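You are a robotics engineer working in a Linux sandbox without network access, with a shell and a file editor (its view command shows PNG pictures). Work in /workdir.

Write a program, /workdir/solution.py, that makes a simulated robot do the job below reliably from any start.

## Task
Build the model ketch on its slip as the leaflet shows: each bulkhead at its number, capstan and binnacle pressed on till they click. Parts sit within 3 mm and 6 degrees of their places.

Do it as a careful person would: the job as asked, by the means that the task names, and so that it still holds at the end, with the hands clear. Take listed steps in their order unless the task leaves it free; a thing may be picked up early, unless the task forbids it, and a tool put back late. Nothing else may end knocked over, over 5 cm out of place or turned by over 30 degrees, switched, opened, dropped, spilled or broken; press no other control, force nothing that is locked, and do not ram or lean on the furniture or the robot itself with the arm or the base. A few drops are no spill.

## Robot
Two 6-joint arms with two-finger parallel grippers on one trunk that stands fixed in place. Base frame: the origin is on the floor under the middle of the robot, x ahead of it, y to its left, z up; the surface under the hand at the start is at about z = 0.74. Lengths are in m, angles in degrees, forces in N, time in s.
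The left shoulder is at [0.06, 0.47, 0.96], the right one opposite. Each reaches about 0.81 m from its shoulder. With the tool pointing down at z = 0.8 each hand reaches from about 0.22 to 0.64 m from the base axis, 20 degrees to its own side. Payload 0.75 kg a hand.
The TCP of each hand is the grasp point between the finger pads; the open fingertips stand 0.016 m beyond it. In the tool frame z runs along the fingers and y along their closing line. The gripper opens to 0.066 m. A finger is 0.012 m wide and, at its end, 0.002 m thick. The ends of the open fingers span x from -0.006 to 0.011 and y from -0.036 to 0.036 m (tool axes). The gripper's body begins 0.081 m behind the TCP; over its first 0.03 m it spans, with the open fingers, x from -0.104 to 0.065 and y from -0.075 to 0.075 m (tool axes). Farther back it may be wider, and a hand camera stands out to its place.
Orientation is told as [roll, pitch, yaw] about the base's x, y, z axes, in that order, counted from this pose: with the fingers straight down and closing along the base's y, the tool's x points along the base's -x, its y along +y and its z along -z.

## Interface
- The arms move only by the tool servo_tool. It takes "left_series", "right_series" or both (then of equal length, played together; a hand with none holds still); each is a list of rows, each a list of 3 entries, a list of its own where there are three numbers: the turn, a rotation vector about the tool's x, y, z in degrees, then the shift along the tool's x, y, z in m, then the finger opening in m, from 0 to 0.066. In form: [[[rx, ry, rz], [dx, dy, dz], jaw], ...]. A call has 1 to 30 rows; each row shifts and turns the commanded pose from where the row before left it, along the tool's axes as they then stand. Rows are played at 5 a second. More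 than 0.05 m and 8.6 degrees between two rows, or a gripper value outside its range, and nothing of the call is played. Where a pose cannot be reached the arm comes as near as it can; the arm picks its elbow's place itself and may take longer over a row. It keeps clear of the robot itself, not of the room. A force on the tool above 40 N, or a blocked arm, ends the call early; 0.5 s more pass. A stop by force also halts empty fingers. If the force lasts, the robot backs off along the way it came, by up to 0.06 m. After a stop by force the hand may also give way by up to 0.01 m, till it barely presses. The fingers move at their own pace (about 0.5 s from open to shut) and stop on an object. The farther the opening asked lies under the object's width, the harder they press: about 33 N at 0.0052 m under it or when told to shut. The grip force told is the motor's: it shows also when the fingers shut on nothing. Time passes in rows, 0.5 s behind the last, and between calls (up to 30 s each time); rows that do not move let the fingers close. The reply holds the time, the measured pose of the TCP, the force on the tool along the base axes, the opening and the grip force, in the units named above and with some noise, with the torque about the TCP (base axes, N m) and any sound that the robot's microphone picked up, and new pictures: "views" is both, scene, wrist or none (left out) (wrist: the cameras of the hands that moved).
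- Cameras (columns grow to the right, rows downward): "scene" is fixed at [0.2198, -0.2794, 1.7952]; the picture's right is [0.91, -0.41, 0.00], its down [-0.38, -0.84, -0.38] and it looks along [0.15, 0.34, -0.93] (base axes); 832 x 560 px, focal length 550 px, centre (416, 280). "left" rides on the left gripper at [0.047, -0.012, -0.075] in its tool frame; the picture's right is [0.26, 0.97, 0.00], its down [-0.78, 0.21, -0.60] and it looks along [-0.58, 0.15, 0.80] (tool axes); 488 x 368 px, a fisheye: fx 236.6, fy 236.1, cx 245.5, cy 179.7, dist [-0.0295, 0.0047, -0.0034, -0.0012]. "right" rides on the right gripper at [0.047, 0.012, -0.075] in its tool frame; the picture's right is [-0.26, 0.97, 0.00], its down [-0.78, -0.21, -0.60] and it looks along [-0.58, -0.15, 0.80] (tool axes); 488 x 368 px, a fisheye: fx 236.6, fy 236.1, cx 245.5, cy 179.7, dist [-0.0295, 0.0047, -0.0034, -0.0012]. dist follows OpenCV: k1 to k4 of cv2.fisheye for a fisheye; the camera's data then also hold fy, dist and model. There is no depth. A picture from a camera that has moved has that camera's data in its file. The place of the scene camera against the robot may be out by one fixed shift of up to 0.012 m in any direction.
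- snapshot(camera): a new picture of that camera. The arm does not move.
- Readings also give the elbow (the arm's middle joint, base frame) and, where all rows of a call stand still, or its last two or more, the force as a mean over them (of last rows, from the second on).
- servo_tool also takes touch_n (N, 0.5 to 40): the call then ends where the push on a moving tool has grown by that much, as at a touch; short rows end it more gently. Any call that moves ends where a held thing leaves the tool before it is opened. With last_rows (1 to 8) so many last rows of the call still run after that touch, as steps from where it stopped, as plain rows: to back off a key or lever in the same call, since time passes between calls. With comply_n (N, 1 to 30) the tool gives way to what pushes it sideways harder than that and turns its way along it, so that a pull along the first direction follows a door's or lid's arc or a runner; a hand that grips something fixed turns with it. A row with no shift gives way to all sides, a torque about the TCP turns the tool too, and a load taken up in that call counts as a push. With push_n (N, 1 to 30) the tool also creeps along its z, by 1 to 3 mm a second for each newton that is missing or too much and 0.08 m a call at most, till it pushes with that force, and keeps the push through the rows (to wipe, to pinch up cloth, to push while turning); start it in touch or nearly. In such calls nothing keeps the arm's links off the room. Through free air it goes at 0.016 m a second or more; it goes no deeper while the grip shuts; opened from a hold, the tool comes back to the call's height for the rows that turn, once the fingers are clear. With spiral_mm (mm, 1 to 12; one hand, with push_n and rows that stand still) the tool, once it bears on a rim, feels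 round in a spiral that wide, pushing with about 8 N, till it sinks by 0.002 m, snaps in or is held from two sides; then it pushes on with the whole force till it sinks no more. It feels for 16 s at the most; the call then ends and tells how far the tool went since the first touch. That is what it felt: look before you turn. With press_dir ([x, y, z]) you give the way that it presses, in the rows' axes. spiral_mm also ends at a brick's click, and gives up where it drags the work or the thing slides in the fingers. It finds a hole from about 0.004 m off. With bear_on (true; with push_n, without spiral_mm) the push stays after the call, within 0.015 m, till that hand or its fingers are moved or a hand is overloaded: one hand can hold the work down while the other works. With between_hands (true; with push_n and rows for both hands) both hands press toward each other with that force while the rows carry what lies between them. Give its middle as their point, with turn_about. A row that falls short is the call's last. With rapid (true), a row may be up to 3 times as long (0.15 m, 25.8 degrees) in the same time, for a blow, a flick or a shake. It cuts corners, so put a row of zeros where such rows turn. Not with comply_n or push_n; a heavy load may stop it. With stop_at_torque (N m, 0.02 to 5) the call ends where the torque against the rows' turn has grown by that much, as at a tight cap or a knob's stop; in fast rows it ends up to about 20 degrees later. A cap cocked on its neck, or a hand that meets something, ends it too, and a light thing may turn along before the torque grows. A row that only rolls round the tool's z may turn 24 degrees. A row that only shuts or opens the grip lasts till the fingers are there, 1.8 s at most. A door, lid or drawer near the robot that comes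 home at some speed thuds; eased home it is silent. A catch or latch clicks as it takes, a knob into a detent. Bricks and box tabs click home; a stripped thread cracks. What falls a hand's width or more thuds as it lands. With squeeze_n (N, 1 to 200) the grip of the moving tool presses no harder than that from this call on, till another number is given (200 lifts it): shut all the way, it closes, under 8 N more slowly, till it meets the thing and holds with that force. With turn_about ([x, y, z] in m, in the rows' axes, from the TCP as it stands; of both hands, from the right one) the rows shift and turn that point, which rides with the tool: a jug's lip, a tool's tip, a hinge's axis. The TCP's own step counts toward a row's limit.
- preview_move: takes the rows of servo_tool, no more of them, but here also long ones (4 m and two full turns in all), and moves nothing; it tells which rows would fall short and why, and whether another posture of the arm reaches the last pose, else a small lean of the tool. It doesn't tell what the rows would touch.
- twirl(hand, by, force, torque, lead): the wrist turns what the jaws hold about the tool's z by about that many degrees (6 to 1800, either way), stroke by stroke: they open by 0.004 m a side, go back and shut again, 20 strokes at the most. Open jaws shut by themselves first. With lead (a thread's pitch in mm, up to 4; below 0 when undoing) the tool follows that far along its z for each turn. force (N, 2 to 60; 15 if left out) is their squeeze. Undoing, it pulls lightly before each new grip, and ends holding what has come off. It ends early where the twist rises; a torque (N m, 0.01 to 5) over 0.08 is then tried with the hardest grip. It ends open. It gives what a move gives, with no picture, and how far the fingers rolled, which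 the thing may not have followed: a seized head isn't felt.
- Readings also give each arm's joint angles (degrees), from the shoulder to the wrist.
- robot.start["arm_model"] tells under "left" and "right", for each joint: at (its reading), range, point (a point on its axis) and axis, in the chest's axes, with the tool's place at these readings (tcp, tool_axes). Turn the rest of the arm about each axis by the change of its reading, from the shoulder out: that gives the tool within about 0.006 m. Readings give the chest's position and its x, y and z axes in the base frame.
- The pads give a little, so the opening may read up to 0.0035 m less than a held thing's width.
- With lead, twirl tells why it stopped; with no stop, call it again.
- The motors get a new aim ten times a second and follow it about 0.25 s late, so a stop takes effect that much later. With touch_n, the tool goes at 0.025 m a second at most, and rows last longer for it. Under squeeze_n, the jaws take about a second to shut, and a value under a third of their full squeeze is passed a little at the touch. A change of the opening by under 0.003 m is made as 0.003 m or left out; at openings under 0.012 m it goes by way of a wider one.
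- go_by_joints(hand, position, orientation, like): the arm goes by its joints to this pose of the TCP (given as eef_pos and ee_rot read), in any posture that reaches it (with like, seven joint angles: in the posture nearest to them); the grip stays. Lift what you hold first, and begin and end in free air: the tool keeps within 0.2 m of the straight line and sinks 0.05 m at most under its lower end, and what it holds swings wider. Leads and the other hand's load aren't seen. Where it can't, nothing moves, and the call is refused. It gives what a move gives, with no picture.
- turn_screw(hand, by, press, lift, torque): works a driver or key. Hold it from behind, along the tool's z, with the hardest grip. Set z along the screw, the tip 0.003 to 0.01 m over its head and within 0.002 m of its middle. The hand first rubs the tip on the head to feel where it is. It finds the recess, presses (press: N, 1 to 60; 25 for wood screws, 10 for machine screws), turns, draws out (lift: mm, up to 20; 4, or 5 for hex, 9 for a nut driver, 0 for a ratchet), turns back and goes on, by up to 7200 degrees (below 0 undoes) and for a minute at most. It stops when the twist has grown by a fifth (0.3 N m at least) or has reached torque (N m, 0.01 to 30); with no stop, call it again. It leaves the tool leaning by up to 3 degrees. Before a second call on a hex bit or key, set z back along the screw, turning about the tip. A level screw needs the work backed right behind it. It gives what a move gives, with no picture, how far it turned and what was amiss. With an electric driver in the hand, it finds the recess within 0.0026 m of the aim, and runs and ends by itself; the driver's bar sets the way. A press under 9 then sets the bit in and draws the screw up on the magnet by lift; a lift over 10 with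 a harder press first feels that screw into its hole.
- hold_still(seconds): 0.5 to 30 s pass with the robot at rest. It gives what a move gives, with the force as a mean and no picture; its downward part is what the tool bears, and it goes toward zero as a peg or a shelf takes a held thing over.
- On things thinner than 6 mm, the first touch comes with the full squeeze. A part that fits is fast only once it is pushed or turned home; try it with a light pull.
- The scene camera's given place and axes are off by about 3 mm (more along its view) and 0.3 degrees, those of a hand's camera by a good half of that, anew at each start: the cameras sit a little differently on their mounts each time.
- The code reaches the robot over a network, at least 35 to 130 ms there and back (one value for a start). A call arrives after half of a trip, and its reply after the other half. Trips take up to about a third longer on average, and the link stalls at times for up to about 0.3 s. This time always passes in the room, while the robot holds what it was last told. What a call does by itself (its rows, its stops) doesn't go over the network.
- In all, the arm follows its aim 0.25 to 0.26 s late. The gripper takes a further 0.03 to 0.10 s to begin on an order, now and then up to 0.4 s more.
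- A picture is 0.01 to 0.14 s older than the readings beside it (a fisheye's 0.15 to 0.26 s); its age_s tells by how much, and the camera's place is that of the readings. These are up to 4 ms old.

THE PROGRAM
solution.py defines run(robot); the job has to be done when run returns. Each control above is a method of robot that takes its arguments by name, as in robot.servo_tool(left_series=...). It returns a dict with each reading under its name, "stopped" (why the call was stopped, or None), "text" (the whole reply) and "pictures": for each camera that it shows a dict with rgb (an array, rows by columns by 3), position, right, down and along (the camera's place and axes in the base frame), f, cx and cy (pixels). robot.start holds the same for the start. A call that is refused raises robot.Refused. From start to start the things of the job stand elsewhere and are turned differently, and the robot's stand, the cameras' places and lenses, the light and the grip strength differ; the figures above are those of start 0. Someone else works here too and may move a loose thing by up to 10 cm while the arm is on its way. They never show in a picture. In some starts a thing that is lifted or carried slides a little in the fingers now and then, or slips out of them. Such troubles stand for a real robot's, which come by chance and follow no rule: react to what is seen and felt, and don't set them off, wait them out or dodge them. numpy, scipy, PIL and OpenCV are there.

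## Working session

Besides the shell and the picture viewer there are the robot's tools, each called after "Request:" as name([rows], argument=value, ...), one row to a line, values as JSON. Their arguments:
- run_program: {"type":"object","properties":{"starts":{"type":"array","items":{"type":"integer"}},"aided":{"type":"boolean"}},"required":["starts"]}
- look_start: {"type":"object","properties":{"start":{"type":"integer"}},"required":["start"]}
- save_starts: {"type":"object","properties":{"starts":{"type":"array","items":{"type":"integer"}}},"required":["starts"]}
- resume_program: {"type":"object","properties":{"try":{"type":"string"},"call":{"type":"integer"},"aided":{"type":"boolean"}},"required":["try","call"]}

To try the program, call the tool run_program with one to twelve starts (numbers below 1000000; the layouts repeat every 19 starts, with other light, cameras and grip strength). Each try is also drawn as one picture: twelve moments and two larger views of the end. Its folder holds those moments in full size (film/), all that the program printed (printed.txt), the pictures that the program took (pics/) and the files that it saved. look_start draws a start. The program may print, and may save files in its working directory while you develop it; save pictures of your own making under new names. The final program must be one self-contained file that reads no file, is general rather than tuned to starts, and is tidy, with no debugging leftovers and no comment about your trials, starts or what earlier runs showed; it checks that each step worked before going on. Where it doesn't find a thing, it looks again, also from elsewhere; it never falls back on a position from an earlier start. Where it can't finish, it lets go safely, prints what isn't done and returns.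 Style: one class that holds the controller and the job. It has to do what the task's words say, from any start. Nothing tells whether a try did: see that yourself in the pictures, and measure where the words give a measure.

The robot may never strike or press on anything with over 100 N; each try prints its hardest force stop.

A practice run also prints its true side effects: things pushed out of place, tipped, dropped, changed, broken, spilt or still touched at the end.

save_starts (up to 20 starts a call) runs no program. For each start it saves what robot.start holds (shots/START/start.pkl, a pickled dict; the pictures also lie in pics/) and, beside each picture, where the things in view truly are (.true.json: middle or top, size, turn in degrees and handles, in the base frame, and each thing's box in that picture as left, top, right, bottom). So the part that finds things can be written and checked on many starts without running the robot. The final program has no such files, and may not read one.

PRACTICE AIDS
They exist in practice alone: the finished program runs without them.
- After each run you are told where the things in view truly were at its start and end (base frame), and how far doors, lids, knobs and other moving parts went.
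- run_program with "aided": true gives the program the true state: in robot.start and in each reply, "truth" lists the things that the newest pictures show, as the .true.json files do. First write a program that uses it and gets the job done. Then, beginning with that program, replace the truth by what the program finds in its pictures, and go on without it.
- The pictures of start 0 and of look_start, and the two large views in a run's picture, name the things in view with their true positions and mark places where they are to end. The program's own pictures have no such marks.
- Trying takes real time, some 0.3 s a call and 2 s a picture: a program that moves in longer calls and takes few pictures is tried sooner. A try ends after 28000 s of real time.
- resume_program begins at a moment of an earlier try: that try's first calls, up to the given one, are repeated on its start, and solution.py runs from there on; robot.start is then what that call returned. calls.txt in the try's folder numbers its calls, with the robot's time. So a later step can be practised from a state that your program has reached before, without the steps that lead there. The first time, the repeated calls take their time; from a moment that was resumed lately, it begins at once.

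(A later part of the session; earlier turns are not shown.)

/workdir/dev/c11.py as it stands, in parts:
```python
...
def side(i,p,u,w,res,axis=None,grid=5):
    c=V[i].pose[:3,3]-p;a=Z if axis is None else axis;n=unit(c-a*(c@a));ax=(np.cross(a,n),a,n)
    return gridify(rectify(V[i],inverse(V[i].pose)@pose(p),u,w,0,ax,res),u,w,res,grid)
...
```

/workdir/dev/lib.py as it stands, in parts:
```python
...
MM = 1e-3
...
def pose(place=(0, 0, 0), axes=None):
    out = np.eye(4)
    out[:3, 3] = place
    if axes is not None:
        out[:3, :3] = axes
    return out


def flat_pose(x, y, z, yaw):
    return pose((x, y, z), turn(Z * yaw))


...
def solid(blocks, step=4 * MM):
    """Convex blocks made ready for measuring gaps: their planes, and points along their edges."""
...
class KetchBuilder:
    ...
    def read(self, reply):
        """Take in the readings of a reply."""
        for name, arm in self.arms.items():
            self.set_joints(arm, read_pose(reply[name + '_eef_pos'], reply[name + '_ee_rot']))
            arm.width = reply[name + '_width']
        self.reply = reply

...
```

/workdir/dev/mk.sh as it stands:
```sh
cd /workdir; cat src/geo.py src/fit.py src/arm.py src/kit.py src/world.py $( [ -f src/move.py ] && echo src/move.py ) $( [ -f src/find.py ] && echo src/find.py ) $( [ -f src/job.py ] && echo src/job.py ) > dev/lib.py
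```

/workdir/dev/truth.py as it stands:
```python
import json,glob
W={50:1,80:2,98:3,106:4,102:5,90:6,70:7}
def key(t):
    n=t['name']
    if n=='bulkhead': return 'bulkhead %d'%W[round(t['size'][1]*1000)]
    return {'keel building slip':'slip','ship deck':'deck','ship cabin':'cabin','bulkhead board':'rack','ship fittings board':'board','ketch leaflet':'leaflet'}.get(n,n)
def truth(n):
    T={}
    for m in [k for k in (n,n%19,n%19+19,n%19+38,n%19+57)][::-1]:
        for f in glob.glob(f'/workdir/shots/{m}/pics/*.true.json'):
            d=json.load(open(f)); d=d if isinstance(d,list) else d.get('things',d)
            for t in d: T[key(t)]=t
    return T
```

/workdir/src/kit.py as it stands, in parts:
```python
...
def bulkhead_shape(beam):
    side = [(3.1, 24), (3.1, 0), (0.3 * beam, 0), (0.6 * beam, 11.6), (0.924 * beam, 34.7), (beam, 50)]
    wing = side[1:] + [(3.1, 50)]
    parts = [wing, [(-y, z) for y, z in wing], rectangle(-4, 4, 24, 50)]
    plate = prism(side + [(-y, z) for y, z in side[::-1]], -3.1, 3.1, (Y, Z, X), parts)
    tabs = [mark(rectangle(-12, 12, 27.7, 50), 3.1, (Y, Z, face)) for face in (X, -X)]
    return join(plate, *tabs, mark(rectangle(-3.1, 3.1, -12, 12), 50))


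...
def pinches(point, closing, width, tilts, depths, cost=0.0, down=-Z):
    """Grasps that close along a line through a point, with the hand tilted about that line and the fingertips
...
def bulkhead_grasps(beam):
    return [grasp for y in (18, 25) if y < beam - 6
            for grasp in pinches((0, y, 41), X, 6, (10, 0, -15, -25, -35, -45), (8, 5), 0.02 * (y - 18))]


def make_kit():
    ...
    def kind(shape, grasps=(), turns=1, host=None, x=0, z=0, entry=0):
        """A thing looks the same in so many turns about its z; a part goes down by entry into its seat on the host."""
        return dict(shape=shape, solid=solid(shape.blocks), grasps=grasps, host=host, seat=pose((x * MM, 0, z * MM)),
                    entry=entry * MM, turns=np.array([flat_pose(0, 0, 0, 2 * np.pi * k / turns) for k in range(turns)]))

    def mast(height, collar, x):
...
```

View /workdir/v/a.png

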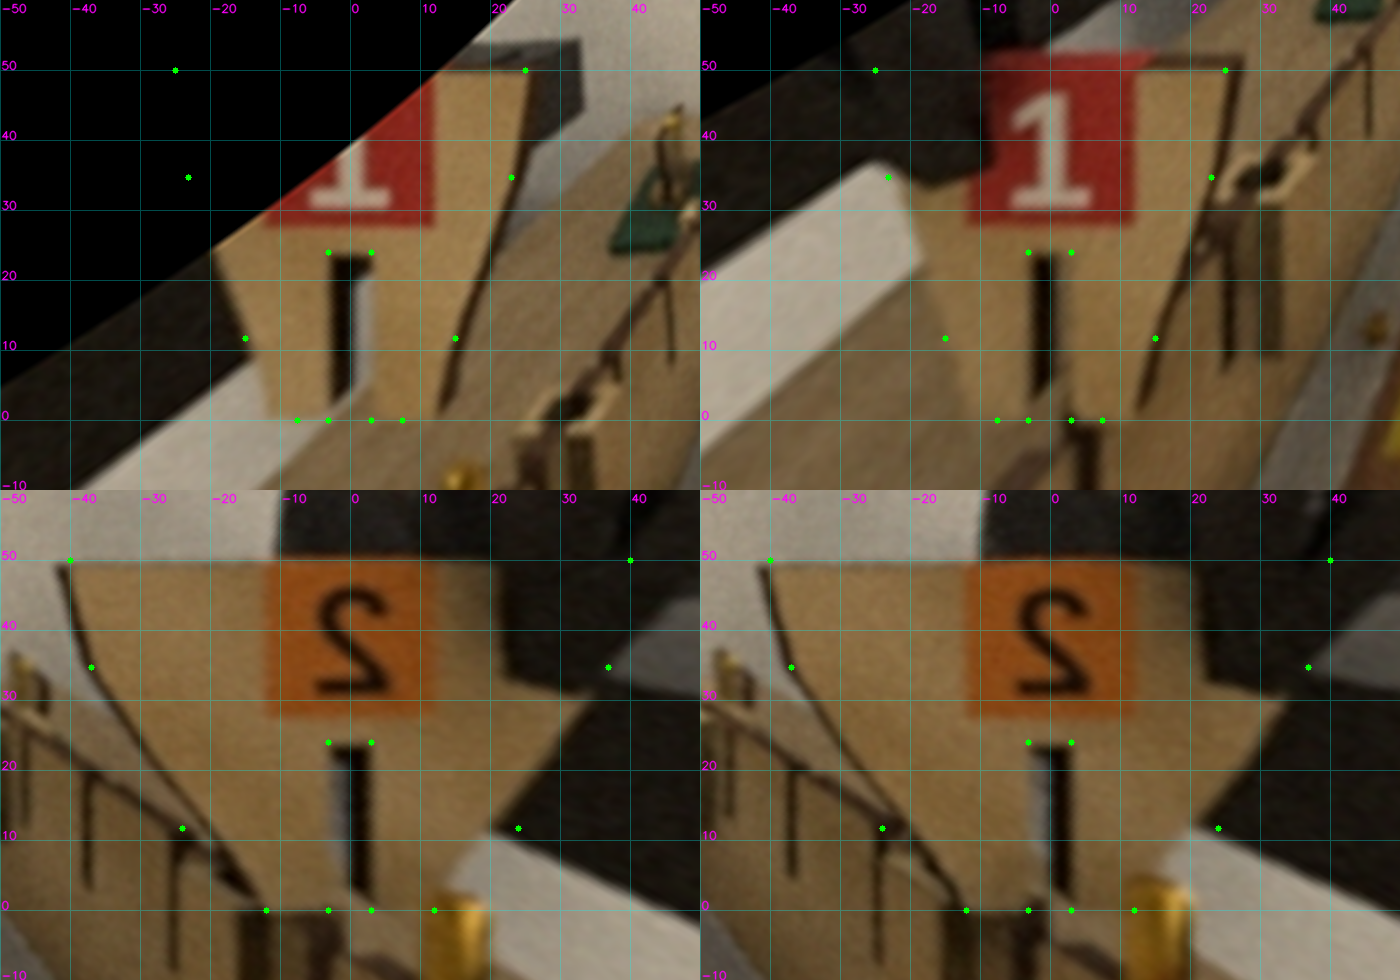

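```bash
cd /workdir && python3 - <<'E'
p='src/kit.py'; s=open(p).read()
s=s.replace("""    side = [(3.1, 24), (3.1, 0), (0.3 * beam, 0), (0.6 * beam, 11.6), (0.924 * beam, 34.7), (beam, 50)]
    wing = side[1:] + [(3.1, 50)]
""","""    side = [(3.1, 24), (3.1, 3), (4.5, 0), (12, 0), (0.56 * beam, 11.6), (0.924 * beam, 34.7), (beam, 50)]
    wing = side[1:] + [(3.1, 50)]
""")
s=s.replace("""            for grasp in pinches((0, y, 41), X, 6, (10, 0, -15, -25, -35, -45), (8, 5), 0.02 * (y - 18))]""",
"""            for grasp in pinches((0, y, 41), X, 6, (10, 0, -15, -25, -35, -45), (8, 5), 0.02 * (y - 18))]""")
s=s.replace("""        return dict(shape=shape, solid=solid(shape.blocks), grasps=grasps, host=host, seat=pose((x * MM, 0, z * MM)),
                    entry=entry * MM, turns=np.array([flat_pose(0, 0, 0, 2 * np.pi * k / turns) for k in range(turns)]))
""","""        turns = np.array([flat_pose(0, 0, 0, 2 * np.pi * k / turns) for k in range(turns)])
        grasps = [Record(**vars(grasp) | dict(pose=turned @ grasp.pose), spin=k)
                  for k, turned in enumerate(turns) for grasp in grasps]
        return dict(shape=shape, solid=solid(shape.blocks), grasps=grasps, turns=turns, host=host,
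                    seat=pose((x * MM, 0, z * MM)), entry=entry * MM)
""")
open(p,'w').write(s)
E
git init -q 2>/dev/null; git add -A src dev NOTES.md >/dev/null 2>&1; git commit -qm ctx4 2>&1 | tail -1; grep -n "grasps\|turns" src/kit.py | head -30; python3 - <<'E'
import sys; sys.path[:0]=['/workdir/dev']
from truth import truth
for n in range(19):
    T=truth(n); f=lambda k:'%s(%.2f,%.2f,%d,t%d)'%(k[:4],*T[k]['centre'][:2],T[k]['yaw'],T[k].get('tilt',0)) if k in T else k+'?'
    print(n,*[f(k) for k in('slip','bulkhead 5','deck','capstan','binnacle','cabin','dinghy')])
E
```

```text
bash: line 202: git: command not found
107:    grasps = []
112:            grasps += [Record(pose=pose((point + along * (depth - 17)) * MM, axes), point=np.array(point) * MM,
115:    return grasps
118:def bulkhead_grasps(beam):
128:    def kind(shape, grasps=(), turns=1, host=None, x=0, z=0, entry=0):
129:        """A thing looks the same in so many turns about its z; a part goes down by entry into its seat on the host."""
130:        turns = np.array([flat_pose(0, 0, 0, 2 * np.pi * k / turns) for k in range(turns)])
131:        grasps = [Record(**vars(grasp) | dict(pose=turned @ grasp.pose), spin=k)
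132:                  for k, turned in enumerate(turns) for grasp in grasps]
133:        return dict(shape=shape, solid=solid(shape.blocks), grasps=grasps, turns=turns, host=host,
137:        grasps = pinches((0, 0, collar + 15), Y, 8.4, steep, (12,)) + pinches((0, 0, collar - 24), Y, 9.4, steep[3:], (12,), -0.3)
138:        return kind(mast_shape(height, collar), grasps, 16, 'deck', x, 56 - KEEL_TOP, 34)
146:        kit[f'bulkhead {k + 1}'] = kind(bulkhead_shape(beam), bulkhead_grasps(beam), 2, 'slip', x, KEEL_TOP - 50, 50)
0 slip(0.55,0.10,-87,t0) bulk(0.47,0.44,-2,t0) deck(0.45,-0.19,0,t0) caps(0.44,-0.32,-90,t0) binn(0.48,-0.29,-90,t0) cabi(0.27,-0.29,-47,t11) ding(0.63,-0.27,-90,t25)
1 slip(0.52,0.04,-96,t0) bulk(0.47,0.39,0,t0) deck(0.46,-0.23,2,t0) caps(0.50,-0.36,-122,t0) binn(0.58,-0.40,-92,t125) cabi(0.30,-0.36,-25,t0) ding(0.45,-0.35,64,t0)
2 slip(0.47,0.07,102,t0) bulk(0.45,0.36,-2,t0) deck(0.45,-0.24,0,t0) caps(0.45,-0.43,-5,t90) binn(0.52,-0.41,-15,t90) cabi(0.39,-0.37,-160,t0) ding(0.31,-0.41,-167,t23)
3 slip(0.51,0.04,-88,t0) bulk(0.47,0.40,-11,t0) deck(0.46,-0.23,1,t0) caps(0.46,-0.41,167,t0) binn(0.51,-0.41,-86,t88) cabi(0.30,-0.38,43,t0) ding(0.39,-0.34,-89,t0)
4 slip(0.56,0.03,-88,t0) bulk(0.46,0.41,-4,t0) deck(0.45,-0.24,0,t0) caps(0.48,-0.37,-132,t0) binn(0.58,-0.41,141,t90) cabi(0.27,-0.33,80,t13) ding(0.39,-0.36,-90,t0)
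5 slip(0.61,0.10,-91,t0) bulk(0.56,0.43,7,t0) deck(0.56,-0.19,-1,t0) caps(0.56,-0.37,1,t90) binn(0.61,-0.35,-79,t126) cabi(0.38,-0.31,157,t12) ding(0.49,-0.30,-91,t0)
6 slip(0.50,0.03,-87,t0) bulk(0.49,0.38,0,t0) deck(0.45,-0.25,-1,t0) caps(0.43,-0.38,-91,t0) binn(0.60,-0.41,-61,t126) cabi(0.28,-0.39,-50,t14) ding(0.38,-0.41,-72,t20)
7 slip(0.42,0.09,-89,t0) bulk(0.42,0.44,4,t0) deck(0.41,-0.21,-3,t0) caps(0.40,-0.30,-93,t0) binn(0.45,-0.33,-89,t90) cabi(0.25,-0.35,36,t0) ding(0.35,-0.30,-179,t0)
8 slip(0.46,0.10,-74,t0) bulk(0.46,0.45,5,t0) deck(0.45,-0.19,0,t0) caps(0.41,-0.38,12,t90) binn(0.47,-0.36,-70,t112) cabi(0.30,-0.35,-22,t18) ding(0.38,-0.29,93,t0)
9 slip(0.54,0.05,-93,t0) bulk(0.45,0.40,6,t0) deck(0.43,-0.24,1,t0) caps(0.42,-0.38,-89,t0) binn(0.51,-0.43,116,t88) cabi(0.30,-0.37,-18,t0) ding(0.37,-0.36,-89,t0)
10 slip(0.54,0.09,-81,t0) bulk(0.53,0.43,2,t0) deck(0.51,-0.21,4,t0) caps(0.45,-0.34,138,t0) binn(0.49,-0.34,-34,t90) cabi(0.37,-0.36,77,t0) ding(0.56,-0.36,120,t0)
11 slip(0.50,0.06,-93,t0) bulk(0.47,0.38,-7,t0) deck(0.45,-0.24,0,t0) caps(0.49,-0.43,169,t90) binn(0.54,-0.43,-86,t88) cabi(0.28,-0.41,-145,t15) ding(0.43,-0.33,-5,t0)
12 slip(0.49,0.04,-99,t0) bulk(0.47,0.37,-4,t0) deck(0.45,-0.24,0,t0) caps(0.49,-0.33,-109,t0) binn(0.56,-0.39,64,t90) cabi(0.32,-0.41,-22,t16) ding(0.39,-0.36,-90,t0)
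13 slip(0.53,0.11,-75,t0) bulk(0.51,0.43,9,t0) deck(0.48,-0.16,1,t0) caps(0.47,-0.36,-77,t0) binn(0.54,-0.33,-74,t65) cabi(0.34,-0.34,85,t14) ding(0.41,-0.28,-89,t0)
14 slip(0.48,0.05,-67,t0) bulk(0.47,0.36,0,t0) deck(0.45,-0.24,0,t0) caps(0.33,-0.43,-14,t90) binn(0.46,-0.32,-179,t90) cabi(0.28,-0.38,-157,t12) ding(0.39,-0.36,-90,t0)
15 slip(0.46,0.08,-94,t0) bulk(0.40,0.43,-7,t0) deck(0.40,-0.19,0,t0) caps(0.37,-0.32,-63,t0) binn(0.54,-0.34,179,t90) cabi(0.27,-0.36,-147,t12) ding(0.44,-0.32,166,t0)
16 slip(0.52,0.09,-100,t0) bulk(0.50,0.43,-5,t0) deck(0.50,-0.19,0,t0) caps(0.44,-0.38,174,t90) binn(0.46,-0.29,-157,t90) cabi(0.37,-0.34,22,t0) ding(0.55,-0.34,-171,t0)
17 slip(0.48,0.04,-83,t0) bulk(0.47,0.40,4,t0) deck(0.45,-0.24,0,t0) caps(0.44,-0.33,-34,t0) binn(0.52,-0.43,-115,t88) cabi(0.30,-0.34,16,t0) ding(0.38,-0.40,29,t0)
18 slip(0.42,0.06,-113,t0) bulk(0.42,0.40,-4,t0) deck(0.38,-0.23,4,t0) caps(0.40,-0.36,-173,t0) binn(0.58,-0.33,-124,t90) cabi(0.26,-0.39,-82,t0) ding(0.29,-0.33,-144,t0)
```

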